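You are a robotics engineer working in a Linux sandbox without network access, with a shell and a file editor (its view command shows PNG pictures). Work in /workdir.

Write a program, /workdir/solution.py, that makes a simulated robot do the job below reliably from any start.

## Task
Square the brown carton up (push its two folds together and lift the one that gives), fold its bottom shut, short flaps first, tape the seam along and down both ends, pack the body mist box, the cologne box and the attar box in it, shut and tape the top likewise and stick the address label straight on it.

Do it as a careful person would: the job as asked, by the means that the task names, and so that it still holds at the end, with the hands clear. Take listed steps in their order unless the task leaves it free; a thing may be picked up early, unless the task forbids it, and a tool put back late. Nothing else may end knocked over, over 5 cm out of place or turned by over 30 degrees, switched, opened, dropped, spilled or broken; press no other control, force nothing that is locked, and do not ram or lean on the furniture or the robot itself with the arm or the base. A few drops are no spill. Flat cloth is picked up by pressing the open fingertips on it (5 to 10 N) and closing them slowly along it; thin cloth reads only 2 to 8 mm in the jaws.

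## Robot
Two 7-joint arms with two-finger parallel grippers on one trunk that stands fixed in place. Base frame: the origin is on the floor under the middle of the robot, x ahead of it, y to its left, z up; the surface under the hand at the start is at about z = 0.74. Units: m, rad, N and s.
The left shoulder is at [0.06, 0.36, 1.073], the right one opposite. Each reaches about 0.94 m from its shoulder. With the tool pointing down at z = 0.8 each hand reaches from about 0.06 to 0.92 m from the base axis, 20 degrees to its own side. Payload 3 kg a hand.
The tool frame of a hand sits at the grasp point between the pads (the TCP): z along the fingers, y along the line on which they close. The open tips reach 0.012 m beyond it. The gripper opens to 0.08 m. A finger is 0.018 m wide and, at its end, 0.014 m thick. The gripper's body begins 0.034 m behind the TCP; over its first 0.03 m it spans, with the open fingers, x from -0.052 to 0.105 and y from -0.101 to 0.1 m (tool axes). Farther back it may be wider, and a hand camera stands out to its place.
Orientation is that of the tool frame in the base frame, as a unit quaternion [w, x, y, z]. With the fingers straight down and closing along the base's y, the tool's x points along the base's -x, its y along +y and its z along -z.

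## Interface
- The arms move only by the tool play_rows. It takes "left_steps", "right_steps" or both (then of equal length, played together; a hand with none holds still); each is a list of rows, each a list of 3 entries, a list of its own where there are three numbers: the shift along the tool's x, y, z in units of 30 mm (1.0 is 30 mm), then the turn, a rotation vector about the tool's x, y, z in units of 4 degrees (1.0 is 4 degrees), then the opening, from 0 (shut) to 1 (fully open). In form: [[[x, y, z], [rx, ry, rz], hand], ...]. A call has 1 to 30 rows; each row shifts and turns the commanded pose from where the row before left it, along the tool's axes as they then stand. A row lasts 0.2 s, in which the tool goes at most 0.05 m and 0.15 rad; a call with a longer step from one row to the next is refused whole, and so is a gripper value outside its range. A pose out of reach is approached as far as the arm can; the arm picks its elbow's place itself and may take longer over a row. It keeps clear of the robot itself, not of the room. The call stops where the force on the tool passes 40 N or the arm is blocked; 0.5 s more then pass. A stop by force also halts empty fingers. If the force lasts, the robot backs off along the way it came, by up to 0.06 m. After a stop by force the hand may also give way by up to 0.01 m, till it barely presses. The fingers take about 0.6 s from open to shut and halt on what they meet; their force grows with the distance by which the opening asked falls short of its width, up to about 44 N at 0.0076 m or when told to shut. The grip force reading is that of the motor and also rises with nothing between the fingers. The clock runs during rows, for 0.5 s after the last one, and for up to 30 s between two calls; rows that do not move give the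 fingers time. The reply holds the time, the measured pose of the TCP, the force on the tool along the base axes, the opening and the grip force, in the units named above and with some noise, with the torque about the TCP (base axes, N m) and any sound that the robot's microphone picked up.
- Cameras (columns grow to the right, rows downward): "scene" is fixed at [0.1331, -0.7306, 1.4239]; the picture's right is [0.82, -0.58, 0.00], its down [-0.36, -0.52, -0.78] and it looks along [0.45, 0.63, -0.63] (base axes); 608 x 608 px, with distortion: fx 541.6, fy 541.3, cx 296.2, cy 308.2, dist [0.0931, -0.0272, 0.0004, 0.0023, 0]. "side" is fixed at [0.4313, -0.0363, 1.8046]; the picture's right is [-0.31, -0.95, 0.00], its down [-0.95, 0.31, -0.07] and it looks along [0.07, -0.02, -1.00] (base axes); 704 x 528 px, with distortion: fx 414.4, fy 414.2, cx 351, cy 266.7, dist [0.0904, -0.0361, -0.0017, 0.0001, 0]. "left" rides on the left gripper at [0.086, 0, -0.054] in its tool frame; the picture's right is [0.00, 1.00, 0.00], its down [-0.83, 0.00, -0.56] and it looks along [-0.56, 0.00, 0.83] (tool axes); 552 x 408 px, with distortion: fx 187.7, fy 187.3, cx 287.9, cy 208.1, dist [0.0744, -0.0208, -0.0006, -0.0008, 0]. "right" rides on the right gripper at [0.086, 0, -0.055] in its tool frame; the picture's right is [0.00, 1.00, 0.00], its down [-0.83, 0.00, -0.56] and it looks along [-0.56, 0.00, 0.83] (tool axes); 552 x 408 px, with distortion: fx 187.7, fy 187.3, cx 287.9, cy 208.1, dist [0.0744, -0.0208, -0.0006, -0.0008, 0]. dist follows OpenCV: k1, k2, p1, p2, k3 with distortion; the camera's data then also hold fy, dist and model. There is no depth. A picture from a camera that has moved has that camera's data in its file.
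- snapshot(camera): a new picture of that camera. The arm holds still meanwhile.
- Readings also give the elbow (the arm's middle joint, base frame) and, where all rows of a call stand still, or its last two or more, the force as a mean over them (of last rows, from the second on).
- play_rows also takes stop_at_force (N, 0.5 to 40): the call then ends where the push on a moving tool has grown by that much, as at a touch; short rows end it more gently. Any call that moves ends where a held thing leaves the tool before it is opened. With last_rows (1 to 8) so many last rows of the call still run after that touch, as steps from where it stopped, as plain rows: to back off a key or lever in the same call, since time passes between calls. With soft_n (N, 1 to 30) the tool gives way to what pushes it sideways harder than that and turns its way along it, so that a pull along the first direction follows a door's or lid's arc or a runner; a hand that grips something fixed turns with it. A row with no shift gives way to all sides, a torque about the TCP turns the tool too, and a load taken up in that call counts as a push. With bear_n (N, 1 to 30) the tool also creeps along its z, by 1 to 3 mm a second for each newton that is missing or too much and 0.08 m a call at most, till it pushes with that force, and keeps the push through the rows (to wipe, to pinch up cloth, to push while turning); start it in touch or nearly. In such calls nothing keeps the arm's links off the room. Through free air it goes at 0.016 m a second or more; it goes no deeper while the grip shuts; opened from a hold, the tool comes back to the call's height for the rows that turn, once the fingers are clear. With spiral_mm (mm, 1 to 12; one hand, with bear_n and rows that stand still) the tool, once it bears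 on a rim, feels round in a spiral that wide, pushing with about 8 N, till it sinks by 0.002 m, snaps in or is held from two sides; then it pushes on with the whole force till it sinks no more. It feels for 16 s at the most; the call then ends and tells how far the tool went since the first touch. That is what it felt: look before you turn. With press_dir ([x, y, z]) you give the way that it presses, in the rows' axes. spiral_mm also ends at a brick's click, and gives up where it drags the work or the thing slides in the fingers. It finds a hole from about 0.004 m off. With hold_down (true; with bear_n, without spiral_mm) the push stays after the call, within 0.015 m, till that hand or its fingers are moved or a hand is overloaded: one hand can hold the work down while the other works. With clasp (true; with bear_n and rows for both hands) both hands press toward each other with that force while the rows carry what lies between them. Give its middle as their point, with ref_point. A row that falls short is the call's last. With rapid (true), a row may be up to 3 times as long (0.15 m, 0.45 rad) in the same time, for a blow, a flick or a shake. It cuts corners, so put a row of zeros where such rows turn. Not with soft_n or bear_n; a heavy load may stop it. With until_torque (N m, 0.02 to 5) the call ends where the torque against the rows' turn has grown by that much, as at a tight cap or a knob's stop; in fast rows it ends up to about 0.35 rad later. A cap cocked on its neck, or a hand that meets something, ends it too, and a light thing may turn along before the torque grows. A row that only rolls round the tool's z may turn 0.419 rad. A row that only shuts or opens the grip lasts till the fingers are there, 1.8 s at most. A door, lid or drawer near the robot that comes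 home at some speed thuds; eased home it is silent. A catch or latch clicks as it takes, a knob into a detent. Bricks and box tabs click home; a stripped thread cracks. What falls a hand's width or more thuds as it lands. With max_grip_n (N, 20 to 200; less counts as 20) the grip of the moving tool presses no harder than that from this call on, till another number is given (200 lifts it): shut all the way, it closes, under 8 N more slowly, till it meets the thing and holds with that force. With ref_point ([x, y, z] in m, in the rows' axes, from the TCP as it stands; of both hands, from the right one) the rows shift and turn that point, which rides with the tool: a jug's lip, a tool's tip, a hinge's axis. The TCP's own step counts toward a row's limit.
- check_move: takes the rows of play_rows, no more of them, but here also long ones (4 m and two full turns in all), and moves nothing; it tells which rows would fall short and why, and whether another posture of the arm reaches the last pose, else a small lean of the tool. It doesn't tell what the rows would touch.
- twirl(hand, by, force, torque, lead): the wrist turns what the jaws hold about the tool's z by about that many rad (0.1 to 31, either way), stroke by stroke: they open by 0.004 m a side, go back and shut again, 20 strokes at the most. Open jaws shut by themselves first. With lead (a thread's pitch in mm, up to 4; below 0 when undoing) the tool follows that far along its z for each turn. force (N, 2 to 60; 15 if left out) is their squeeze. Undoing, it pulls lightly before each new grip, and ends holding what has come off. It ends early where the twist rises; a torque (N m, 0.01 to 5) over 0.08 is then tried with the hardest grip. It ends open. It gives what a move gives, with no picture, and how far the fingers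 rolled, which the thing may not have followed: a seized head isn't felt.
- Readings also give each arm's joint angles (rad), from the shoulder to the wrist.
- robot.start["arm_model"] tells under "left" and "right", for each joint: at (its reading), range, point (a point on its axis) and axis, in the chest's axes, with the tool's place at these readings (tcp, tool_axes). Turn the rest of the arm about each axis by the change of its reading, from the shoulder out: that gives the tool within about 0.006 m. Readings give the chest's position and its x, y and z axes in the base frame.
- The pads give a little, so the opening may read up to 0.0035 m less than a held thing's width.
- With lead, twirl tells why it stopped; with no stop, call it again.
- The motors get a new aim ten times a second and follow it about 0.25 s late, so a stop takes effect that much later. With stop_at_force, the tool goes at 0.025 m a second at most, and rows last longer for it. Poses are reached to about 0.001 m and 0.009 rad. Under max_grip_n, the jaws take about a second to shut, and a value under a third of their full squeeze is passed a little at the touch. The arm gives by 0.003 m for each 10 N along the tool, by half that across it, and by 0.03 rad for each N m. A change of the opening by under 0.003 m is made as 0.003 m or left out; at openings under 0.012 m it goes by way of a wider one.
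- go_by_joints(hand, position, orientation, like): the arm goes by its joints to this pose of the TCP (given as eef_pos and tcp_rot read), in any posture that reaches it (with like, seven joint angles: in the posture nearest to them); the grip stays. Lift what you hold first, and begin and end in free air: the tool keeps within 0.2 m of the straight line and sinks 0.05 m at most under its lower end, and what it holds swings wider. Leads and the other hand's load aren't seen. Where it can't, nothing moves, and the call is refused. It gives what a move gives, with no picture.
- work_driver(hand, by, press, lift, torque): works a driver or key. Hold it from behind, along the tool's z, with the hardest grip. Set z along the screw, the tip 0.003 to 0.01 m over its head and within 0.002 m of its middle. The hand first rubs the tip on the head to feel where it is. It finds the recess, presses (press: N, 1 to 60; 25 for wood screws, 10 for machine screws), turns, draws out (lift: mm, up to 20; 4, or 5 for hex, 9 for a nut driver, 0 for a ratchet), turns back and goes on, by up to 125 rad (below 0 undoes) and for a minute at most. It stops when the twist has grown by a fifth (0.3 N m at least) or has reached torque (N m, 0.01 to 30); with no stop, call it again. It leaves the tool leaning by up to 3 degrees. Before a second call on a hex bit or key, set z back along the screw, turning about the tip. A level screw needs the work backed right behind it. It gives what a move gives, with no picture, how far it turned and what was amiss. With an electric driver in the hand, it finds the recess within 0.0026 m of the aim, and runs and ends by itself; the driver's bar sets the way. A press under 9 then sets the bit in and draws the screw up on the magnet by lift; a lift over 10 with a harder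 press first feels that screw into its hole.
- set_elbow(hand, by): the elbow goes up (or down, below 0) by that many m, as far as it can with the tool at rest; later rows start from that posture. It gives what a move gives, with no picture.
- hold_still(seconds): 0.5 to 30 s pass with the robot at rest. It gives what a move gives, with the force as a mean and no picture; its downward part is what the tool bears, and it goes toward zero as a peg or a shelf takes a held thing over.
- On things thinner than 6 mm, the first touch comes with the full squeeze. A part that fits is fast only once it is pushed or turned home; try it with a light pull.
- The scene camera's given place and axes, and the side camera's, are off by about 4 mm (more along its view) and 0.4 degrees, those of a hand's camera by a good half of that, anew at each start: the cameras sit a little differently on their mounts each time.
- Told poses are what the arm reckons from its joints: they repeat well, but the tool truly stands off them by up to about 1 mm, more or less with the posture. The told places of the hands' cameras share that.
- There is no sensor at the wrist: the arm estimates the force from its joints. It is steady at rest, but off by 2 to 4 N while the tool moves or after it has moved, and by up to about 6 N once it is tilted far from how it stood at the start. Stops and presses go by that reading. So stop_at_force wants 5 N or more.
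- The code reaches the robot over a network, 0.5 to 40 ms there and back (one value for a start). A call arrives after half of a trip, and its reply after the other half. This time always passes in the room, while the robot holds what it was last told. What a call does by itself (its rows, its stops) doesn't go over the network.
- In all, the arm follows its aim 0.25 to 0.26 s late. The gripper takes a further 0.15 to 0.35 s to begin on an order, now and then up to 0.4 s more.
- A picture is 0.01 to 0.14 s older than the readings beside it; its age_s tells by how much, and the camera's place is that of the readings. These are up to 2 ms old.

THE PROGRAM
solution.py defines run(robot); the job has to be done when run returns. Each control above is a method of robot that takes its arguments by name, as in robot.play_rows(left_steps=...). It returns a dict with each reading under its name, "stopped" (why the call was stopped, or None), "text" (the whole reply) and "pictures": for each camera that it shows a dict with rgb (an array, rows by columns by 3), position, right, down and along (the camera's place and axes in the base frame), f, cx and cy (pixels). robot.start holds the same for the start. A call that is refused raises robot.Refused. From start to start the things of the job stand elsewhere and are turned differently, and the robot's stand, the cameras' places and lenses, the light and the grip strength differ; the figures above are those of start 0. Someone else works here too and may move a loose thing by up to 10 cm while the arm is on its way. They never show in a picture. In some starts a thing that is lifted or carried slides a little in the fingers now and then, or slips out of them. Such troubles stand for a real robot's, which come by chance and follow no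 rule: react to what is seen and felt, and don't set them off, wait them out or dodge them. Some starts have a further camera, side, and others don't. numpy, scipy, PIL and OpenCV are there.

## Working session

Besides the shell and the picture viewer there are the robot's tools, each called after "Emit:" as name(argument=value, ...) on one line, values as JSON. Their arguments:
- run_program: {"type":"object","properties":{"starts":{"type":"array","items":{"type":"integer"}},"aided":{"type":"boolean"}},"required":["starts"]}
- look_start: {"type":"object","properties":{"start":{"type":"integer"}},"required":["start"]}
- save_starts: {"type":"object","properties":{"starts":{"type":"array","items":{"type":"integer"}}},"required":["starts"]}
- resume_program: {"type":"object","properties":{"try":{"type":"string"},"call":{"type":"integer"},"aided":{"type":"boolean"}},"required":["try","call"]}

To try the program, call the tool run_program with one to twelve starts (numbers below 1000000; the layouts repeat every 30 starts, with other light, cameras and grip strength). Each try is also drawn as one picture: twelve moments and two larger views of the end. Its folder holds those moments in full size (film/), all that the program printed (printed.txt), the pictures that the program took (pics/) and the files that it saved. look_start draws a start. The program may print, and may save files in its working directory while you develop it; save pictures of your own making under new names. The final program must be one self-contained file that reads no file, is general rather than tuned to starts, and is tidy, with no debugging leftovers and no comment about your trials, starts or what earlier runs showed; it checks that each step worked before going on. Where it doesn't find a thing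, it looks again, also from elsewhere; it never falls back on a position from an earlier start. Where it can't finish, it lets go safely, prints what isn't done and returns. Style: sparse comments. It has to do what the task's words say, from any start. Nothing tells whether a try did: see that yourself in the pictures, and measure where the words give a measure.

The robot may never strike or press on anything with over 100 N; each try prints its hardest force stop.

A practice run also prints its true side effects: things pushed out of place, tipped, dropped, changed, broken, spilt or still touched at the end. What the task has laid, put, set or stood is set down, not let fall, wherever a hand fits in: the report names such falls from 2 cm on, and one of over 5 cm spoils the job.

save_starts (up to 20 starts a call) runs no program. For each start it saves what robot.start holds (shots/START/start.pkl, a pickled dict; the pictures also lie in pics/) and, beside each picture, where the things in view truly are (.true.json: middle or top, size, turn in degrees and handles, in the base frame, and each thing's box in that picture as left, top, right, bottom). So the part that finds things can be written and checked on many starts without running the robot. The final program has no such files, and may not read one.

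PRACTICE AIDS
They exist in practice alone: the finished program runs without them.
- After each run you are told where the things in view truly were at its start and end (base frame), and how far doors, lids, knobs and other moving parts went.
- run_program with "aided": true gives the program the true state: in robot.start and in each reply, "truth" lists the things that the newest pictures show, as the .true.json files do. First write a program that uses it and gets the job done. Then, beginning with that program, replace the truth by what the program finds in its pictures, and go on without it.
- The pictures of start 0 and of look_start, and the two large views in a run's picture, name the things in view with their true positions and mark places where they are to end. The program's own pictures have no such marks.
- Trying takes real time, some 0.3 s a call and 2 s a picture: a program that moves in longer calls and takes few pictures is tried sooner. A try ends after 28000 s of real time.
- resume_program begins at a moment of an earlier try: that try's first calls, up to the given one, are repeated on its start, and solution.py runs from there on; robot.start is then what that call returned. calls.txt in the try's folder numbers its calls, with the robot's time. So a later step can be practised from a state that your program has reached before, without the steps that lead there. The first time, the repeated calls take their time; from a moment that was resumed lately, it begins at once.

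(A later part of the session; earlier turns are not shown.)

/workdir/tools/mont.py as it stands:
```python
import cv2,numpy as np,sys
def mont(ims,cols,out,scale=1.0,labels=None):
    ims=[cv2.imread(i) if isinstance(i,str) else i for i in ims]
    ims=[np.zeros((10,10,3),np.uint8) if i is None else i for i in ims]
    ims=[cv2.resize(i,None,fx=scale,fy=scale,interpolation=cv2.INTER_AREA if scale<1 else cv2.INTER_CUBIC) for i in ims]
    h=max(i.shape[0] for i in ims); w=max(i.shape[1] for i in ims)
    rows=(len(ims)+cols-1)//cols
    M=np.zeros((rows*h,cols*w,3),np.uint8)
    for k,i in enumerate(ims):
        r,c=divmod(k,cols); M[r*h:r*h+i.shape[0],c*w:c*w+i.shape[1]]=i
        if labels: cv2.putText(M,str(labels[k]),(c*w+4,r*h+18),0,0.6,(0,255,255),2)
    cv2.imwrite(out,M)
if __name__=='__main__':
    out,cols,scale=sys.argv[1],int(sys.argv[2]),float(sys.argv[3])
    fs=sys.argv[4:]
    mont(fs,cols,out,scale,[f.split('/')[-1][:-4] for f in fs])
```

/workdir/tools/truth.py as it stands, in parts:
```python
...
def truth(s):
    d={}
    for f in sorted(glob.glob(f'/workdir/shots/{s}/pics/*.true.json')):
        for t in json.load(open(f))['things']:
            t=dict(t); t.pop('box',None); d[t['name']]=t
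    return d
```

View /workdir/tmp/a.png

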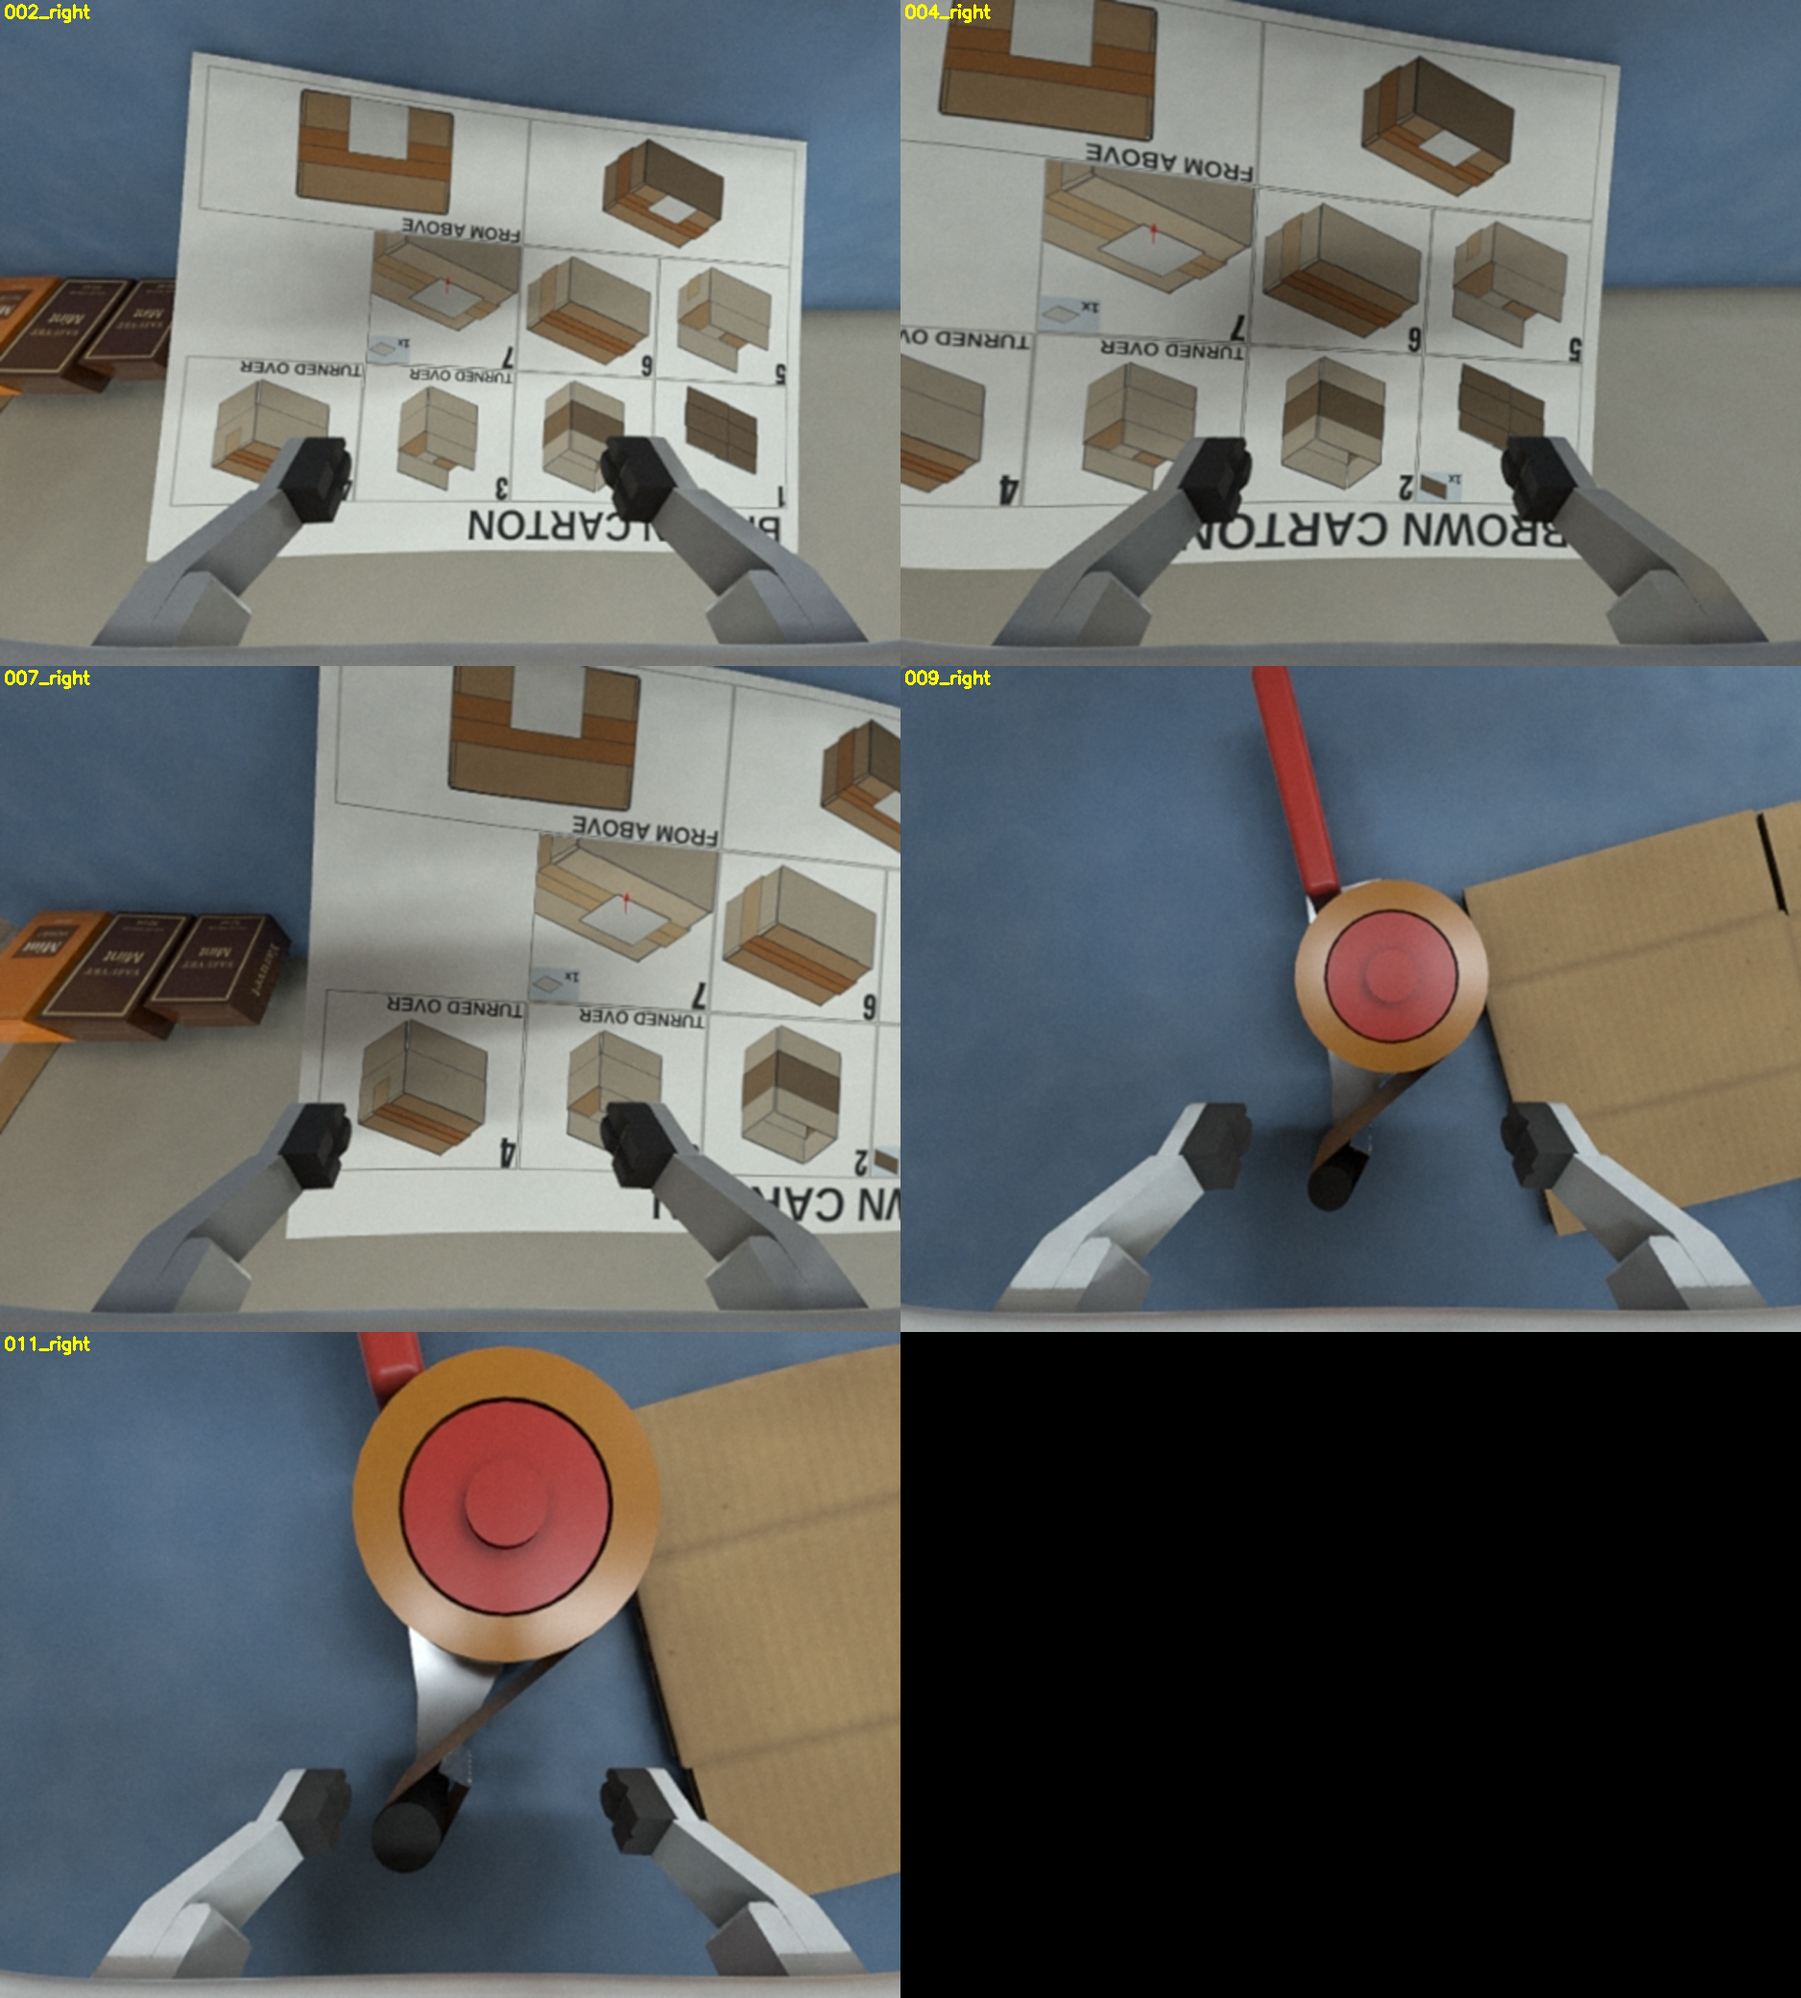

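```bash
cd /workdir; cat > src/a_base.py <<'E'
import math

import cv2
import numpy as np
from scipy import ndimage, optimize
from scipy.spatial.transform import Rotation

L, R = "left", "right"
X, Y, Z = np.eye(3)
rad, deg = math.radians, math.degrees


class Failed(Exception):
    pass


# ---------------------------------------------------------------- geometry

def vec(*a):
    return np.array(a, float)


def unit(v):
    v = np.asarray(v, float)
    return v / np.linalg.norm(v)


def wrap(a, period=360.0):
    return (a + period / 2) % period - period / 2


def rot(axis, degrees):
    return Rotation.from_rotvec(unit(axis) * rad(degrees)).as_matrix()


def pose(p=(0, 0, 0), r=None):
    t = np.eye(4)
    t[:3, 3] = p
    if r is not None:
        t[:3, :3] = r
    return t


def shift(x=0.0, y=0.0, z=0.0):
    return pose((x, y, z))


def turn(axis, degrees, about=(0, 0, 0)):
    r = rot(axis, degrees)
    return pose(np.asarray(about, float) - r @ np.asarray(about, float), r)


def flat_pose(x, y, z, yaw):
    return pose((x, y, z), rot(Z, yaw))


def inv(t):
    return pose(-t[:3, :3].T @ t[:3, 3], t[:3, :3].T)


def apply(t, p):
    return np.asarray(p, float) @ t[:3, :3].T + t[:3, 3]


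def yaw_of(t):
    return deg(math.atan2(t[1, 0], t[0, 0]))


def axes(z, x):
    z = unit(z)
    x = unit(np.asarray(x, float) - np.dot(x, z) * z)
    return np.column_stack([x, np.cross(z, x), z])


def turn_between(a, b):
    return Rotation.from_matrix(a[:3, :3].T @ b[:3, :3]).as_rotvec()


def blend(a, b, f):
    r = a[:3, :3] @ Rotation.from_rotvec(turn_between(a, b) * f).as_matrix()
    return pose(a[:3, 3] + (b[:3, 3] - a[:3, 3]) * f, r)


def gap(a, b):
    return np.linalg.norm(a[:3, 3] - b[:3, 3]), np.linalg.norm(turn_between(a, b))
E
cat > src/b_arms.py <<'E'


# ---------------------------------------------------------------- arms

class Arms:
    """Turns poses in the base frame into rows and keeps track of what was commanded."""

    def __init__(self, robot):
        self.robot = robot
        self.last = robot.start
        self.aim = {h: self.measured(h) for h in (L, R)}
        self.opening = {h: min(1.0, self.width(h) / 0.08) for h in (L, R)}

    def measured(self, hand):
        w, x, y, z = self.last[hand + "_tcp_rot"]
        return pose(self.last[hand + "_eef_pos"], Rotation.from_quat([x, y, z, w]).as_matrix())

    def width(self, hand):
        return self.last[hand + "_grip_width"]

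    def force(self, hand):
        return np.array(self.last[hand + "_wrist_force"])

    def joints(self, hand):
        return np.array(self.last[hand + "_joint angles"])

    def play(self, steps, **options):
        """steps: for each hand a list of (pose, opening), one for each row. Returns why it stopped."""
        count = len(next(iter(steps.values())))
        size = math.ceil(count / math.ceil(count / 30))
        for first in range(0, count, size):
            rows = {}
            for hand, path in steps.items():
                at, rows[hand + "_steps"] = self.aim[hand], []
                for t, opening in path[first:first + size]:
                    move = at[:3, :3].T @ (t[:3, 3] - at[:3, 3]) / 0.03
                    spin = np.degrees(turn_between(at, t)) / 4
                    rows[hand + "_steps"].append([move.tolist(), spin.tolist(), float(opening)])
                    at = t
                self.aim[hand], self.opening[hand] = at, opening
            self.last = self.robot.play_rows(**rows, **options)
            if self.last["stopped"]:
                for hand in steps:
                    self.aim[hand] = self.measured(hand)
                return self.last["stopped"]
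        return None

    def move(self, left=None, right=None, speed=0.22, spin=0.7, grip=None, rest=0, **options):
        """Goes through one pose or a list of poses with either hand or both in step."""
        paths = {h: [p] if isinstance(p, np.ndarray) else list(p)
                 for h, p in ((L, left), (R, right)) if p is not None}
        opening = {h: (grip or {}).get(h, self.opening[h] * 0.08) / 0.08 for h in paths}
        at = {h: self.aim[h] for h in paths}
        steps = {h: [] for h in paths}
        for k in range(max(map(len, paths.values()))):
            to = {h: p[min(k, len(p) - 1)] for h, p in paths.items()}
            need = max(max(d / speed, a / spin) for d, a in (gap(at[h], to[h]) for h in paths))
            count = max(1, math.ceil(need / 0.2 - 1e-6))
            for h in paths:
                steps[h] += [(blend(at[h], to[h], (i + 1) / count), opening[h]) for i in range(count)]
            at = to
        for h in paths:
            steps[h] += steps[h][-1:] * rest
        return self.play(steps, **options)

    def grip(self, hand, width, rows=4, **options):
        self.play({hand: [(self.aim[hand], width / 0.08)] * rows}, **options)
        return self.width(hand)
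E
cat > src/dev.py <<'E'


# ---- DEV
import time as _time, pickle as _pickle
np.set_printoptions(precision=4, suppress=True, linewidth=200)
_LOG = open("log.txt", "w")
def log(*a):
    print(*a, file=_LOG); _LOG.flush()
class Spy:
    def __init__(s, robot):
        s._r = robot; s.start = robot.start; s.Refused = robot.Refused; s.n = 0; s.truth = {}; s.fresh=set(); s.take(robot.start); s.k = 0
    def take(s, r):
        if r.get("truth"):
            s.fresh=set()
            for t in r["truth"]:
                s.truth[t["name"].replace("brown carton ", "")] = t; s.fresh.add(t["name"].replace("brown carton ", ""))
    def __getattr__(s, name):
        f = getattr(s._r, name)
        def g(**kw):
            s.n += 1
            try:
                r = f(**kw)
            except s.Refused as e:
                log(f"#{s.n} {name} REFUSED {e}"); raise
            s.take(r)
            if "clock" in r:
                extra = [l for l in r["text"].split("\n") if not l.startswith(("left_", "right_", "chest", "clock", "left joints", "right joints"))]
                hs = [h for h in (L, R) if h + "_steps" in kw or kw.get("hand") == h] or [L, R]
                log(f"#{s.n} t={r['clock']}", *[f"{h[0].upper()}{r[h+'_eef_pos']} F{r[h+'_wrist_force']} w{r[h+'_grip_width']}".replace(", ", ",") for h in hs], *extra)
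            return r
        return g
    def state(s, tag="", names=()):
        t = s.truth
        out = [f"== {tag} #{s.n}"]
        for n in ("brown carton", "inside") + tuple(names):
            if n in s.fresh: out.append(f"{n[:9]} {t[n].get('centre', t[n].get('top'))} y{t[n].get('yaw')} t{t[n].get('tilt')}")
        out.append(" ".join("".join(w[0] for w in n.split()[:2]) + f"={t[n]['now']:.0f}" for n in sorted(s.fresh, key=lambda n: n.split()[1:2] + [n]) if "now" in t[n]))
        log(*out)
    def pic(s, tag, *cams, names=()):
        for c in cams or ("scene",):
            p = s.snapshot(camera=c)["pictures"][c]
            s.k += 1
            cv2.imwrite(f"d{s.k:02d}_{tag}_{c}.png", p["rgb"][:, :, ::-1])
            _pickle.dump(p, open(f"d{s.k:02d}_{tag}_{c}.pkl", "wb"))
        s.state(tag, names)
E
cat > src/x1.py <<'E'
def run(robot):
    robot=Spy(robot); a=Arms(robot)
    c=robot.truth['brown carton']; C=flat_pose(*c['centre'][:2],0.74,c['yaw'])
    tl=45
    RL=axes([math.sin(rad(tl)),0,-math.cos(rad(tl))],[1,0,0])
    RL2=axes([math.sin(rad(tl)),0,-math.cos(rad(tl))],[-1,0,0])
    RR=axes([0,0,-1],[1,0,0])
    def lp(x,z): return C@pose((x,0,z),RL)@shift(0.009,0,-0.012)
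    def rp(x,z): return C@pose((x,0,z),RR)@shift(0.009,0,-0.012)
    a.move(lp(-0.125,0.15),rp(0.26,0.15)); log(a.joints(L),a.joints(R))
    a.move(lp(-0.125,0.003),rp(0.26,0.003),speed=0.1,rest=2); robot.pic('down','scene',L,R)
    a.move(lp(-0.107,0.003),rp(0.245,0.003),speed=0.02,rest=2); robot.state()
    for x in (0.243,0.241,0.239,0.237):
        a.move(lp(-0.107,0.003),rp(x,0.003),speed=0.02,rest=2); robot.state()
    for lo,hi in ((0,10),(10,30),(30,60),(60,90)):
        a.move(lp(-0.107,0.003),[rp(0.1+0.137*math.cos(rad(t)),0.003+0.13*math.sin(rad(t))) for t in np.linspace(lo,hi,6)[1:]],speed=0.04,rest=2)
        robot.pic(f'a{hi}')
    log(a.joints(L),a.joints(R))
    a.move(None,rp(0.17,0.12),speed=0.04,rest=2); robot.pic('back')
    a.last=robot.hold_still(seconds=5); robot.pic('wait')
E
cat > mk.sh <<'E'
#!/bin/bash
cd /workdir; cat src/[a-w]_*.py src/dev.py src/$1.py > solution.py; python3 -m py_compile solution.py
E
cat > v.sh <<'E'
#!/bin/bash
# v.sh cols scale [glob] : montage of latest run's debug pictures
cd /workdir; d=$(ls -d runs/* | tail -1); echo $d; python3 tools/mont.py tmp/a.png $1 $2 $(ls $d/${3:-d*}.png)
E
chmod +x mk.sh v.sh; ./mk.sh x1
```

```text
(no output)
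```

Emit:
run_program(starts=[8], aided=true)

```text
start 8: the program ran to its end; ended at 31 s after 22 calls; force stops 1, the hardest at 40 N; side effects: wk carton left is still touched; picture: runs/004_start8/film.png
truly, at the start (base frame, m): brown carton middle [0.495, -0.09, 0.742], turned -90.0 degrees; body mist box middle [0.387, 0.097, 0.758], turned -72.0 degrees; brown carton inside top [0.45, -0.09, 0.813], turned -90.0 degrees; cologne box middle [0.598, 0.15, 0.758], turned 178.0 degrees; attar box middle [0.449, 0.232, 0.758], turned -26.0 degrees; address label middle [0.688, 0.04, 0.815], turned -90.0 degrees; brown carton back wall middle [0.495, -0.23, 0.751], turned to 178.0 degrees (shut 90.0, open 0.0); brown carton back top flap middle [0.581, -0.23, 0.751], turned to 0.0 degrees (shut 90.0, open 0.0); brown carton right wall middle [0.495, -0.26, 0.744], turned to 2.0 degrees (shut 90.0, open 0.0); brown carton right top flap middle [0.577, -0.26, 0.744], turned to -0.0 degrees (shut 90.0, open 0.0); brown carton back bottom flap middle [0.409, -0.23, 0.751], turned to 0.0 degrees (shut 90.0, open 0.0); brown carton left wall middle [0.495, -0.06, 0.748], turned to 2.0 degrees (shut 90.0, open 0.0); brown carton front top flap middle [0.581, -0.09, 0.742], turned to 0.0 degrees (shut 90.0, open 0.0); brown carton right bottom flap middle [0.413, -0.26, 0.744], turned to -0.0 degrees (shut 90.0, open 0.0); brown carton left top flap middle [0.577, -0.06, 0.748], turned to 0.0 degrees (shut 90.0, open 0.0); brown carton front bottom flap middle [0.409, -0.09, 0.742], turned to 0.0 degrees (shut 90.0, open 0.0)
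truly, at the end (base frame, m): brown carton middle [0.496, -0.087, 0.742], turned -90.0 degrees; body mist box middle [0.387, 0.097, 0.758], turned -73.0 degrees; brown carton inside top [0.451, -0.087, 0.813], turned -90.0 degrees; cologne box middle [0.598, 0.15, 0.758], turned 178.0 degrees; attar box middle [0.449, 0.232, 0.758], turned -26.0 degrees; address label middle [0.688, 0.04, 0.815], turned -90.0 degrees; brown carton left wall middle [0.496, -0.057, 0.748], turned to 2.0 degrees (shut 90.0, open 0.0); brown carton left bottom flap middle [0.413, -0.057, 0.748], turned to 0.0 degrees (shut 90.0, open 0.0); brown carton left top flap middle [0.578, -0.057, 0.748], turned to 0.0 degrees (shut 90.0, open 0.0); brown carton right wall middle [0.496, -0.257, 0.744], turned to 2.0 degrees (shut 90.0, open 0.0); brown carton back wall middle [0.496, -0.227, 0.751], turned to 178.0 degrees (shut 90.0, open 0.0); brown carton front bottom flap middle [0.409, -0.087, 0.742], turned to 0.0 degrees (shut 90.0, open 0.0); brown carton front top flap middle [0.582, -0.087, 0.742], turned to 0.0 degrees (shut 90.0, open 0.0); brown carton right bottom flap middle [0.413, -0.257, 0.744], turned to -0.0 degrees (shut 90.0, open 0.0); brown carton right top flap middle [0.578, -0.257, 0.744], turned to -0.0 degrees (shut 90.0, open 0.0); brown carton back bottom flap middle [0.409, -0.227, 0.751], turned to 0.0 degrees (shut 90.0, open 0.0)
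truly, parts that move: brown carton back wall turns from 90 (shut) to 0 (open) degrees: 178 at the start, 178 to 178 on the way, 178 at the end; brown carton back top flap turns from 90 (shut) to 0 (open) degrees: 0 at the start, 0 to 0 on the way, 0 at the end; brown carton right wall turns from 90 (shut) to 0 (open) degrees: 2 at the start, 2 to 2 on the way, 2 at the end; brown carton right top flap turns from 90 (shut) to 0 (open) degrees: -0 at the start, -0 to -0 on the way, -0 at the end; brown carton back bottom flap turns from 90 (shut) to 0 (open) degrees: 0 at the start, 0 to 0 on the way, 0 at the end; brown carton left wall turns from 90 (shut) to 0 (open) degrees: 2 at the start, 2 to 2 on the way, 2 at the end; brown carton front top flap turns from 90 (shut) to 0 (open) degrees: 0 at the start, 0 to 0 on the way, 0 at the end; brown carton right bottom flap turns from 90 (shut) to 0 (open) degrees: -0 at the start, -0 to -0 on the way, -0 at the end
```

```bash
cd /workdir; ./v.sh 3 0.8; cat $(ls -d runs/* | tail -1)/log.txt
```

```text
runs/004_start8
#1 t=3.2 L[0.4952,0.0372,0.9046] F[-0.7,-2.1,0.4] w0.0801 R[0.4945,-0.359,0.9021] F[-1.1,1.0,0.8] w0.0801
[0.309 0.211 0.232 2.353 1.389 0.616 0.897] [ 0.215 -0.03  -0.215  2.615 -0.009  0.552 -1.564]
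#2 t=5.6 L[0.4958,0.0377,0.7611] F[-0.2,-3.7,0.6] w0.0801 R[0.4951,-0.3588,0.7565] F[-1.1,-0.2,0.6] w0.0801 stops so far: 1, the hardest at 40 N stopped in row 10 (left hand): the force on the tool passed its limit at 40 N (the readings are from after the stop); the commanded pose is now the measured one
== down #5 brown car [0.495, -0.09, 0.742] y-90.0 t0 inside [0.45, -0.09, 0.813] y-90.0 tNone bb=0 lb=0 rb=-0 bt=0 ft=0 lt=0 rt=-0 bw=178 lw=2 rw=2
#6 t=7.6 L[0.4948,0.0181,0.7581] F[-0.4,-1.3,1.3] w0.0801 R[0.4947,-0.344,0.7554] F[-1.3,0.8,-0.4] w0.0801 stops so far: 1, the hardest at 40 N
==  #6 brown car [0.495, -0.09, 0.742] y-90.0 t0 inside [0.45, -0.09, 0.813] y-90.0 tNone bb=0 fb=0 lb=0 rb=-0 ft=0 lt=0 rt=-0 bw=178 lw=2 rw=2
#7 t=8.8 L[0.4949,0.0182,0.7582] F[-0.4,-1.0,1.1] w0.0801 R[0.4946,-0.3418,0.7555] F[-1.1,0.2,0.4] w0.0801 stops so far: 1, the hardest at 40 N
==  #7 brown car [0.495, -0.09, 0.742] y-90.0 t0 inside [0.45, -0.09, 0.813] y-90.0 tNone bb=0 fb=0 lb=0 rb=-0 ft=0 lt=0 rt=-0 bw=178 lw=2 rw=2
#8 t=9.9 L[0.4949,0.0181,0.7581] F[-0.5,-1.0,1.2] w0.0801 R[0.4948,-0.3402,0.7556] F[-1.5,0.1,0.3] w0.0801 stops so far: 1, the hardest at 40 N
==  #8 brown car [0.495, -0.09, 0.742] y-90.0 t0 inside [0.45, -0.09, 0.813] y-90.0 tNone bb=0 fb=0 lb=0 rb=-0 ft=0 lt=0 rt=-0 bw=178 lw=2 rw=2
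#9 t=11.0 L[0.4949,0.0182,0.7581] F[-0.4,-1.0,1.4] w0.0801 R[0.4946,-0.3379,0.7554] F[-1.3,-0.1,0.0] w0.0801 stops so far: 1, the hardest at 40 N
==  #9 brown car [0.495, -0.088, 0.742] y-90.0 t0 inside [0.451, -0.088, 0.813] y-90.0 tNone bb=0 fb=0 lb=0 rb=-0 ft=0 lt=0 rt=-0 bw=178 lw=2 rw=2
#10 t=12.1 L[0.4951,0.0186,0.7583] F[-1.1,0.4,1.3] w0.0801 R[0.4948,-0.336,0.7555] F[-0.9,-2.9,0.4] w0.0801 stops so far: 1, the hardest at 40 N
==  #10 brown car [0.496, -0.087, 0.742] y-90.0 t0 inside [0.451, -0.087, 0.813] y-90.0 tNone bb=0 fb=0 lb=0 rb=-0 ft=0 lt=0 rt=-0 bw=178 lw=2 rw=2
#11 t=14.1 L[0.495,0.0182,0.7587] F[-1.0,-1.7,2.7] w0.0801 R[0.4945,-0.3334,0.7781] F[-0.5,0.4,-1.1] w0.0801 stops so far: 1, the hardest at 40 N
== a10 #12 brown car [0.496, -0.087, 0.742] y-90.0 t0 inside [0.451, -0.087, 0.813] y-90.0 tNone bb=0 fb=0 lb=0 rb=-0 ft=0 lt=0 rt=-0 bw=178 lw=2 rw=2
#13 t=17.1 L[0.495,0.0183,0.7586] F[-0.9,-1.6,2.9] w0.0801 R[0.4947,-0.318,0.8206] F[-1.4,1.1,0.2] w0.0801 stops so far: 1, the hardest at 40 N
== a30 #14 brown car [0.496, -0.087, 0.742] y-90.0 t0 inside [0.451, -0.087, 0.813] y-90.0 tNone bb=0 fb=0 lb=0 rb=-0 ft=0 lt=0 rt=-0 bw=178 lw=2 rw=2
#15 t=20.1 L[0.4951,0.0183,0.7585] F[-0.9,-1.9,2.7] w0.0801 R[0.4945,-0.2672,0.8678] F[-1.0,-0.8,-0.4] w0.0801 stops so far: 1, the hardest at 40 N
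== a60 #16 brown car [0.496, -0.087, 0.742] y-90.0 t0 inside [0.451, -0.087, 0.813] y-90.0 tNone bb=0 fb=0 lb=0 rb=-0 ft=0 lt=0 rt=-0 bw=178 lw=2 rw=2
#17 t=23.0 L[0.495,0.0183,0.7585] F[-0.9,-1.7,2.4] w0.0801 R[0.4943,-0.1986,0.8855] F[-1.6,-0.1,-0.9] w0.0801 stops so far: 1, the hardest at 40 N
== a90 #18 brown car [0.496, -0.087, 0.742] y-90.0 t0 inside [0.451, -0.087, 0.813] y-90.0 tNone bb=0 fb=0 lb=0 rb=-0 bt=0 ft=0 lt=0 bw=178 lw=2 rw=2
[0.321 0.621 0.255 2.162 1.665 0.527 0.513] [ 0.414  0.086 -0.058  2.52   0.012  0.538 -1.223]
#19 t=25.8 R[0.4946,-0.269,0.8735] F[-1.0,0.6,-0.8] w0.0801 stops so far: 1, the hardest at 40 N
== back #20 brown car [0.496, -0.087, 0.742] y-90.0 t0 inside [0.451, -0.087, 0.813] y-90.0 tNone bb=0 fb=0 lb=0 rb=-0 ft=0 lt=0 rt=-0 bw=178 lw=2 rw=2
#21 t=31.4 L[0.495,0.0182,0.7584] F[-0.9,-1.6,1.9] w0.0801 R[0.4946,-0.269,0.8735] F[-1.0,0.5,-0.9] w0.0801 stops so far: 1, the hardest at 40 N
== wait #22 brown car [0.496, -0.087, 0.742] y-90.0 t0 inside [0.451, -0.087, 0.813] y-90.0 tNone bb=0 fb=0 lb=0 rb=-0 ft=0 lt=0 rt=-0 bw=178 lw=2 rw=2
```

View /workdir/tmp/a.png

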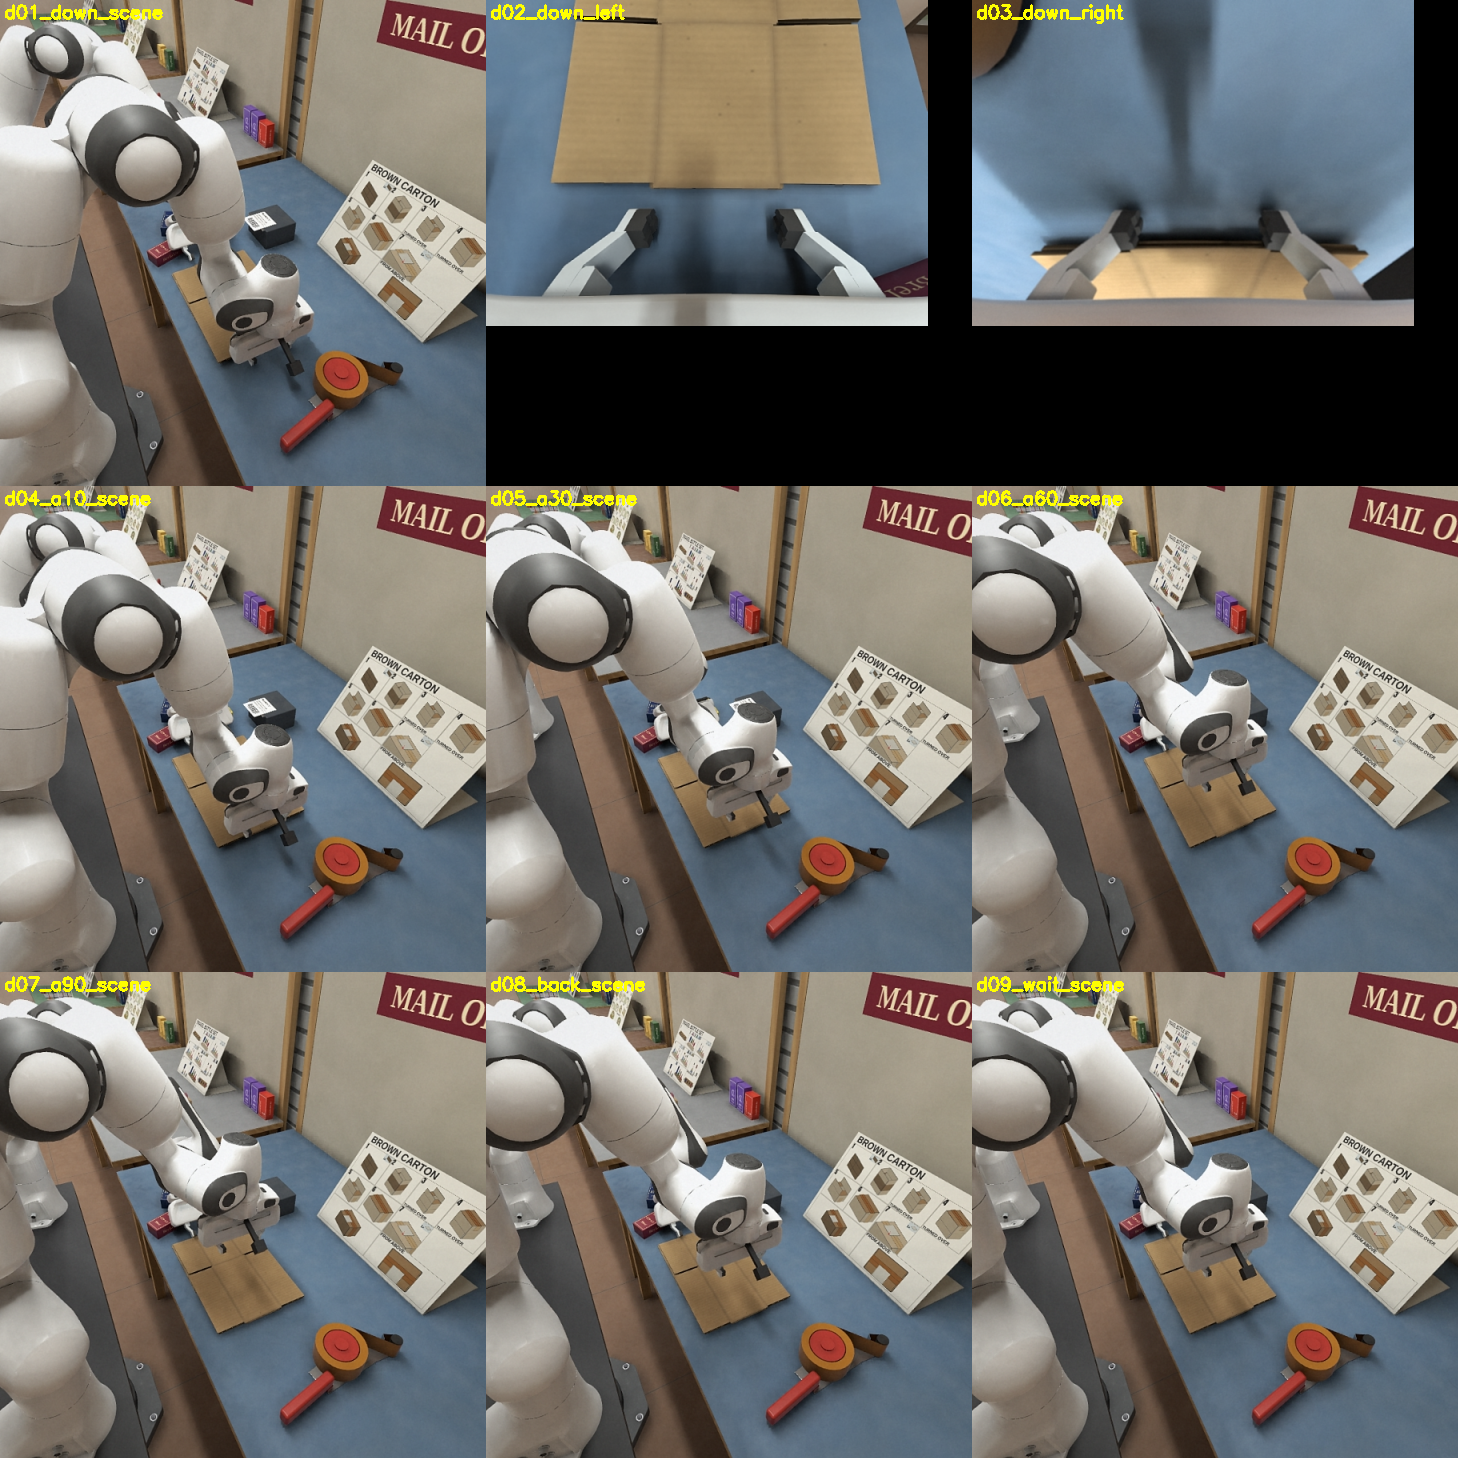

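```bash
cd /workdir; python3 - <<'E'
s=open('src/dev.py').read()
s=s.replace('"left joints", "right joints"))]','"left joints", "right joints", "stops so far"))]\n                extra = [e[:110] for e in extra]')
s=s.replace('''for h in hs], *extra)''','''for h in hs], *extra, s.brief())''')
s=s.replace('''    def state(s, tag="", names=()):''','''    seen = {}
    def brief(s):
        out = []
        for n in sorted(s.fresh, key=lambda n: n.split()[1:2] + [n]):
            t = s.truth[n]
            if "now" in t: k, v = "".join(w[0] for w in n.split()[:2]), f"{abs(t['now']) if t['now']==0 else t['now']:.0f}"
            else: k, v = n.replace("brown ", "").replace("red tape ", "").replace("address ", "")[:6], f"{t.get('centre', t.get('top'))}y{t.get('yaw'):.0f}t{t.get('tilt')}".replace(" ", "")
            if k in ("bw", "lw", "inside"):
                if k == "inside" or "right wall" in s.fresh: continue
                k, v = "rw", (v if k == "lw" else str(180 - int(v)))
            if n in ("label feeder", "carton leaflet"): k = n[-6:]
            if k in s.seen and s.seen[k] != v: out.append(f"{k}={v}")
            s.seen[k] = v
        return "| " + " ".join(out) if out else ""
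    def state(s, tag="", names=()):''')
s=s.replace("s.take(robot.start); s.k = 0","s.take(robot.start); s.k = 0; s.brief()")
s=s.replace("        s.state(tag, names)","        log('pic', s.k, tag, s.brief())")
open('src/dev.py','w').write(s)
E
cat > src/x1.py <<'E'
def down(yaw): return rot(Z,yaw)@axes(-Z,-X)
def run(robot):
    robot=Spy(robot); a=Arms(robot)
    for n,(x,y) in zip(('attar box','cologne box','body mist box'),((0.72,0.30),(0.60,0.30),(0.60,0.21))):
        t=robot.truth[n]; P=pose((*t['centre'][:2],0.762),down(wrap(t['yaw']+20,180)-20))
        a.move([shift(z=0.12)@P,P],grip={L:0.08}); a.grip(L,0.04,max_grip_n=20)
        Q=pose((x,y,0.763),down(0))
        a.move([shift(z=0.12)@P,shift(z=0.12)@Q,Q]); a.grip(L,0.07); a.move(shift(z=0.12)@Q)
    c=robot.truth['brown carton']; C=flat_pose(*c['centre'][:2],0.74,c['yaw'])
    tl=45
    RL=axes([math.sin(rad(tl)),0,-math.cos(rad(tl))],[1,0,0])
    RR=axes([0,0,-1],[-1,0,0])
    def lp(x,z): return C@pose((x,0,z),RL)@shift(0.009,0,-0.012)
    def rp(x,z): return C@pose((x,0,z),RR)@shift(-0.009,0,-0.012)
    a.move(lp(-0.125,0.15),rp(0.26,0.15),grip={L:0.06,R:0.06}); log(a.joints(L),a.joints(R))
    a.move(lp(-0.125,0.002),rp(0.255,0.002),speed=0.1,rest=2)
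    for x in (0.24,0.237,0.235,0.233):
        a.move(lp(-0.107,0.002),rp(x,0.002),speed=0.02,rest=2)
    for lo,hi in ((0,3),(3,10),(10,30),(30,60),(60,90)):
        a.move(lp(-0.107,0.002),[rp(0.1+0.133*math.cos(rad(t)),0.002+0.12*math.sin(rad(t))) for t in np.linspace(lo,hi,6)[1:]],speed=0.04,rest=2)
        if hi>10: robot.pic(f'a{hi}')
    log(a.joints(L),a.joints(R))
    a.move(None,rp(0.19,0.12),speed=0.04,rest=2); robot.pic('back')
    a.last=robot.hold_still(seconds=5)
E
./mk.sh x1
```

```text
(no output)
```

Emit:
run_program(starts=[12], aided=true)

```text
start 12: the program ran to its end; ended at 75 s after 32 calls; force stops 8, the hardest at 270 N; side effects: wk carton left is still touched; picture: runs/005_start12/film.png
truly, at the start (base frame, m): brown carton middle [0.358, -0.123, 0.742], turned -92.0 degrees; body mist box middle [0.31, 0.092, 0.758], turned -124.0 degrees; brown carton inside top [0.313, -0.121, 0.813], turned -92.0 degrees; cologne box middle [0.472, 0.125, 0.758], turned -6.0 degrees; attar box middle [0.6, 0.212, 0.758], turned 97.0 degrees; address label middle [0.556, -0.081, 0.815], turned -84.0 degrees; carton leaflet middle [0.803, -0.255, 0.873], turned -89.0 degrees; brown carton back top flap middle [0.438, -0.266, 0.751], turned to 0.0 degrees (shut 90.0, open 0.0); red tape gun middle [0.492, -0.5, 0.769], turned -6.0 degrees; label feeder middle [0.599, -0.076, 0.777], turned -84.0 degrees; brown carton back wall middle [0.352, -0.262, 0.751], turned to 178.0 degrees (shut 90.0, open 0.0); brown carton front top flap middle [0.444, -0.126, 0.742], turned to 0.0 degrees (shut 90.0, open 0.0); brown carton left top flap middle [0.441, -0.096, 0.748], turned to 0.0 degrees (shut 90.0, open 0.0);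 brown carton left wall middle [0.359, -0.092, 0.748], turned to 2.0 degrees (shut 90.0, open 0.0); brown carton back bottom flap middle [0.266, -0.259, 0.751], turned to 0.0 degrees (shut 90.0, open 0.0)
truly, at the end (base frame, m): brown carton middle [0.358, -0.115, 0.742], turned -91.0 degrees; body mist box middle [0.298, 0.102, 0.758], turned -121.0 degrees; brown carton inside top [0.314, -0.114, 0.813], turned -91.0 degrees; cologne box middle [0.475, 0.118, 0.758], turned -7.0 degrees; attar box middle [0.598, 0.214, 0.758], turned 98.0 degrees; address label middle [0.556, -0.081, 0.815], turned -84.0 degrees; brown carton left wall middle [0.359, -0.085, 0.748], turned to 2.1 degrees (shut 90.0, open 0.0); brown carton left top flap middle [0.442, -0.086, 0.748], turned to 0.0 degrees (shut 90.0, open 0.0); brown carton left bottom flap middle [0.277, -0.083, 0.748], turned to 0.0 degrees (shut 90.0, open 0.0); brown carton front top flap middle [0.445, -0.117, 0.742], turned to 0.0 degrees (shut 90.0, open 0.0); brown carton front bottom flap middle [0.272, -0.113, 0.742], turned to 0.0 degrees (shut 90.0, open 0.0); brown carton back wall middle [0.356, -0.255, 0.751], turned to 178.0 degrees (shut 90.0, open 0.0); brown carton back bottom flap middle [0.269, -0.253, 0.75], turned to 0.3 degrees (shut 90.0, open 0.0); brown carton back top flap middle [0.442, -0.256, 0.75], turned to 0.3 degrees (shut 90.0, open 0.0); label feeder middle [0.599, -0.076, 0.777], turned -84.0 degrees; red tape gun middle [0.492, -0.5, 0.769], turned -6.0 degrees
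truly, parts that move: brown carton back top flap turns from 90 (shut) to 0 (open) degrees: 0 at the start, 0 to 0.3 on the way, 0.3 at the end; brown carton back wall turns from 90 (shut) to 0 (open) degrees: 178 at the start, 178 to 178 on the way, 178 at the end; brown carton front top flap turns from 90 (shut) to 0 (open) degrees: 0 at the start, 0 to 0 on the way, 0 at the end; brown carton left top flap turns from 90 (shut) to 0 (open) degrees: 0 at the start, 0 to 0 on the way, 0 at the end; brown carton left wall turns from 90 (shut) to 0 (open) degrees: 2 at the start, 2 to 2.1 on the way, 2.1 at the end; brown carton back bottom flap turns from 90 (shut) to 0 (open) degrees: 0 at the start, 0 to 0.3 on the way, 0.3 at the end; brown carton left bottom flap turns from 90 (shut) to 0 (open) degrees: 0 at the start, 0 to 0 on the way, 0 at the end; brown carton front bottom flap turns from 90 (shut) to 0 (open) degrees: 0 at the start, 0 to 0 on the way, 0 at the end
```

```bash
cd /workdir; ./v.sh 4 0.7; tail -n +11 $(ls -d runs/* | tail -1)/log.txt
```

```text
runs/005_start12
#11 t=28.8 L[0.3084,0.092,0.7879] F[-1.1,-0.4,0.3] w0.0797 stopped in row 12 (left hand): the force on the tool passed its limit at 136 N (the readings are from after th | body m=[0.308,0.094,0.758]y-124t0
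#12 t=32.1 L[0.3084,0.0924,0.7883] F[-0.8,-0.8,0.2] w0.0398 
#13 t=35.5 L[0.6015,0.2109,0.7882] F[-1.2,0.4,1.5] w0.0398 stopped in row 14 (left hand): the force on the tool passed its limit at 218 N (the readings are from after th | attar =[0.598,0.212,0.758]y97t0
#14 t=37.2 L[0.6016,0.21,0.7881] F[-0.1,-0.1,-0.6] w0.0698 | attar =[0.598,0.214,0.758]y98t0
#15 t=38.4 L[0.5993,0.2098,0.882] F[-1.0,0.4,-1.2] w0.0698 
#16 t=43.4 L[0.3632,0.0034,0.9046] F[-1.2,0.1,0.1] w0.0619 R[0.3489,-0.3916,0.9017] F[-0.3,0.4,-0.2] w0.06 
[0.525 0.021 0.278 2.599 1.719 0.532 0.77 ] [-0.913 -0.742  1.061  2.99   0.93   0.822  0.878]
#17 t=45.6 L[0.3648,0.0037,0.7794] F[-0.3,0.7,4.3] w0.0619 R[0.3514,-0.3872,0.7753] F[0.8,0.8,-0.6] w0.06 stopped in row 9 (left hand): the force on the tool passed its limit at 81 N (the readings are from after the  | body m=[0.311,0.094,0.758]y-123t0
#18 t=47.5 L[0.3674,-0.003,0.7747] F[-1.4,0.4,0.1] w0.0619 R[0.3493,-0.3773,0.7609] F[0.9,-0.4,-0.7] w0.06 stopped in row 7 (left hand): the force on the tool passed its limit at 45 N (the readings are from after the  | body m=[0.312,0.092,0.758]y-124t0
#19 t=49.2 L[0.3714,-0.0059,0.7731] F[-1.8,0.4,-0.8] w0.0619 R[0.3494,-0.3713,0.7555] F[-0.5,-0.5,-0.4] w0.06 stopped in row 6 (left hand): the force on the tool passed its limit at 47 N (the readings are from after the  | carton=[0.357,-0.12,0.742]y-92t0 body m=[0.313,0.092,0.758]y-124t0
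#20 t=51.3 L[0.3633,-0.014,0.7594] F[0.4,1.0,4.7] w0.0617 R[0.3495,-0.3675,0.7546] F[-0.6,-0.1,0.0] w0.06 | carton=[0.357,-0.119,0.742]y-92t0 body m=[0.303,0.097,0.758]y-124t0
#21 t=52.4 L[0.3628,-0.0131,0.7593] F[-0.8,3.5,4.6] w0.0619 R[0.3494,-0.3662,0.7547] F[-1.4,-4.3,-0.3] w0.06 | carton=[0.356,-0.117,0.742]y-92t0 body m=[0.302,0.098,0.758]y-123t0
#22 t=54.4 L[0.3628,-0.013,0.7593] F[-0.8,3.6,4.7] w0.0619 R[0.3495,-0.3659,0.7613] F[-0.7,-3.9,-0.4] w0.06 | carton=[0.356,-0.117,0.744]y-92t1
#23 t=56.3 L[0.363,-0.0124,0.7592] F[-1.3,5.1,4.9] w0.0619 R[0.3497,-0.3644,0.7762] F[-0.8,-5.7,-1.0] w0.06 | carton=[0.356,-0.117,0.748]y-92t4
#24 t=59.7 L[0.363,-0.0063,0.7594] F[-1.8,17.5,7.3] w0.0593 R[0.3496,-0.3528,0.8155] F[-0.5,-19.6,3.7] w0.06 | carton=[0.357,-0.109,0.76]y-92t10 body m=[0.3,0.099,0.758]y-122t0
pic 1 a30 
#26 t=61.4 L[0.3636,0.0004,0.7609] F[-0.6,0.9,5.0] w0.0586 R[0.3501,-0.3398,0.8398] F[-1.3,1.4,1.1] w0.06 stopped in row 6 (right hand): the force on the tool passed its limit at 47 N (the readings are from after the | carton=[0.358,-0.102,0.742]y-92t0 body m=[0.298,0.102,0.758]y-121t0
pic 2 a60 
#28 t=65.6 L[0.3636,-0.0114,0.7606] F[0.0,8.5,16.7] w0.0588 R[0.3545,-0.2317,0.8742] F[-0.4,0.6,0.9] w0.06 | carton=[0.359,-0.114,0.742]y-91t0
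pic 3 a90 
[0.548 0.494 0.234 2.389 2.096 0.545 0.234] [-0.651 -0.607  1.312  2.892  1.012  0.707  1.335]
#30 t=69.0 R[0.3517,-0.3215,0.872] F[-1.1,0.9,0.4] w0.06 
pic 4 back 
#32 t=74.5 L[0.3633,-0.0124,0.7606] F[-1.1,6.4,17.0] w0.0588 R[0.3516,-0.3214,0.872] F[-1.1,0.9,0.4] w0.06 | carton=[0.358,-0.115,0.742]y-91t0
```

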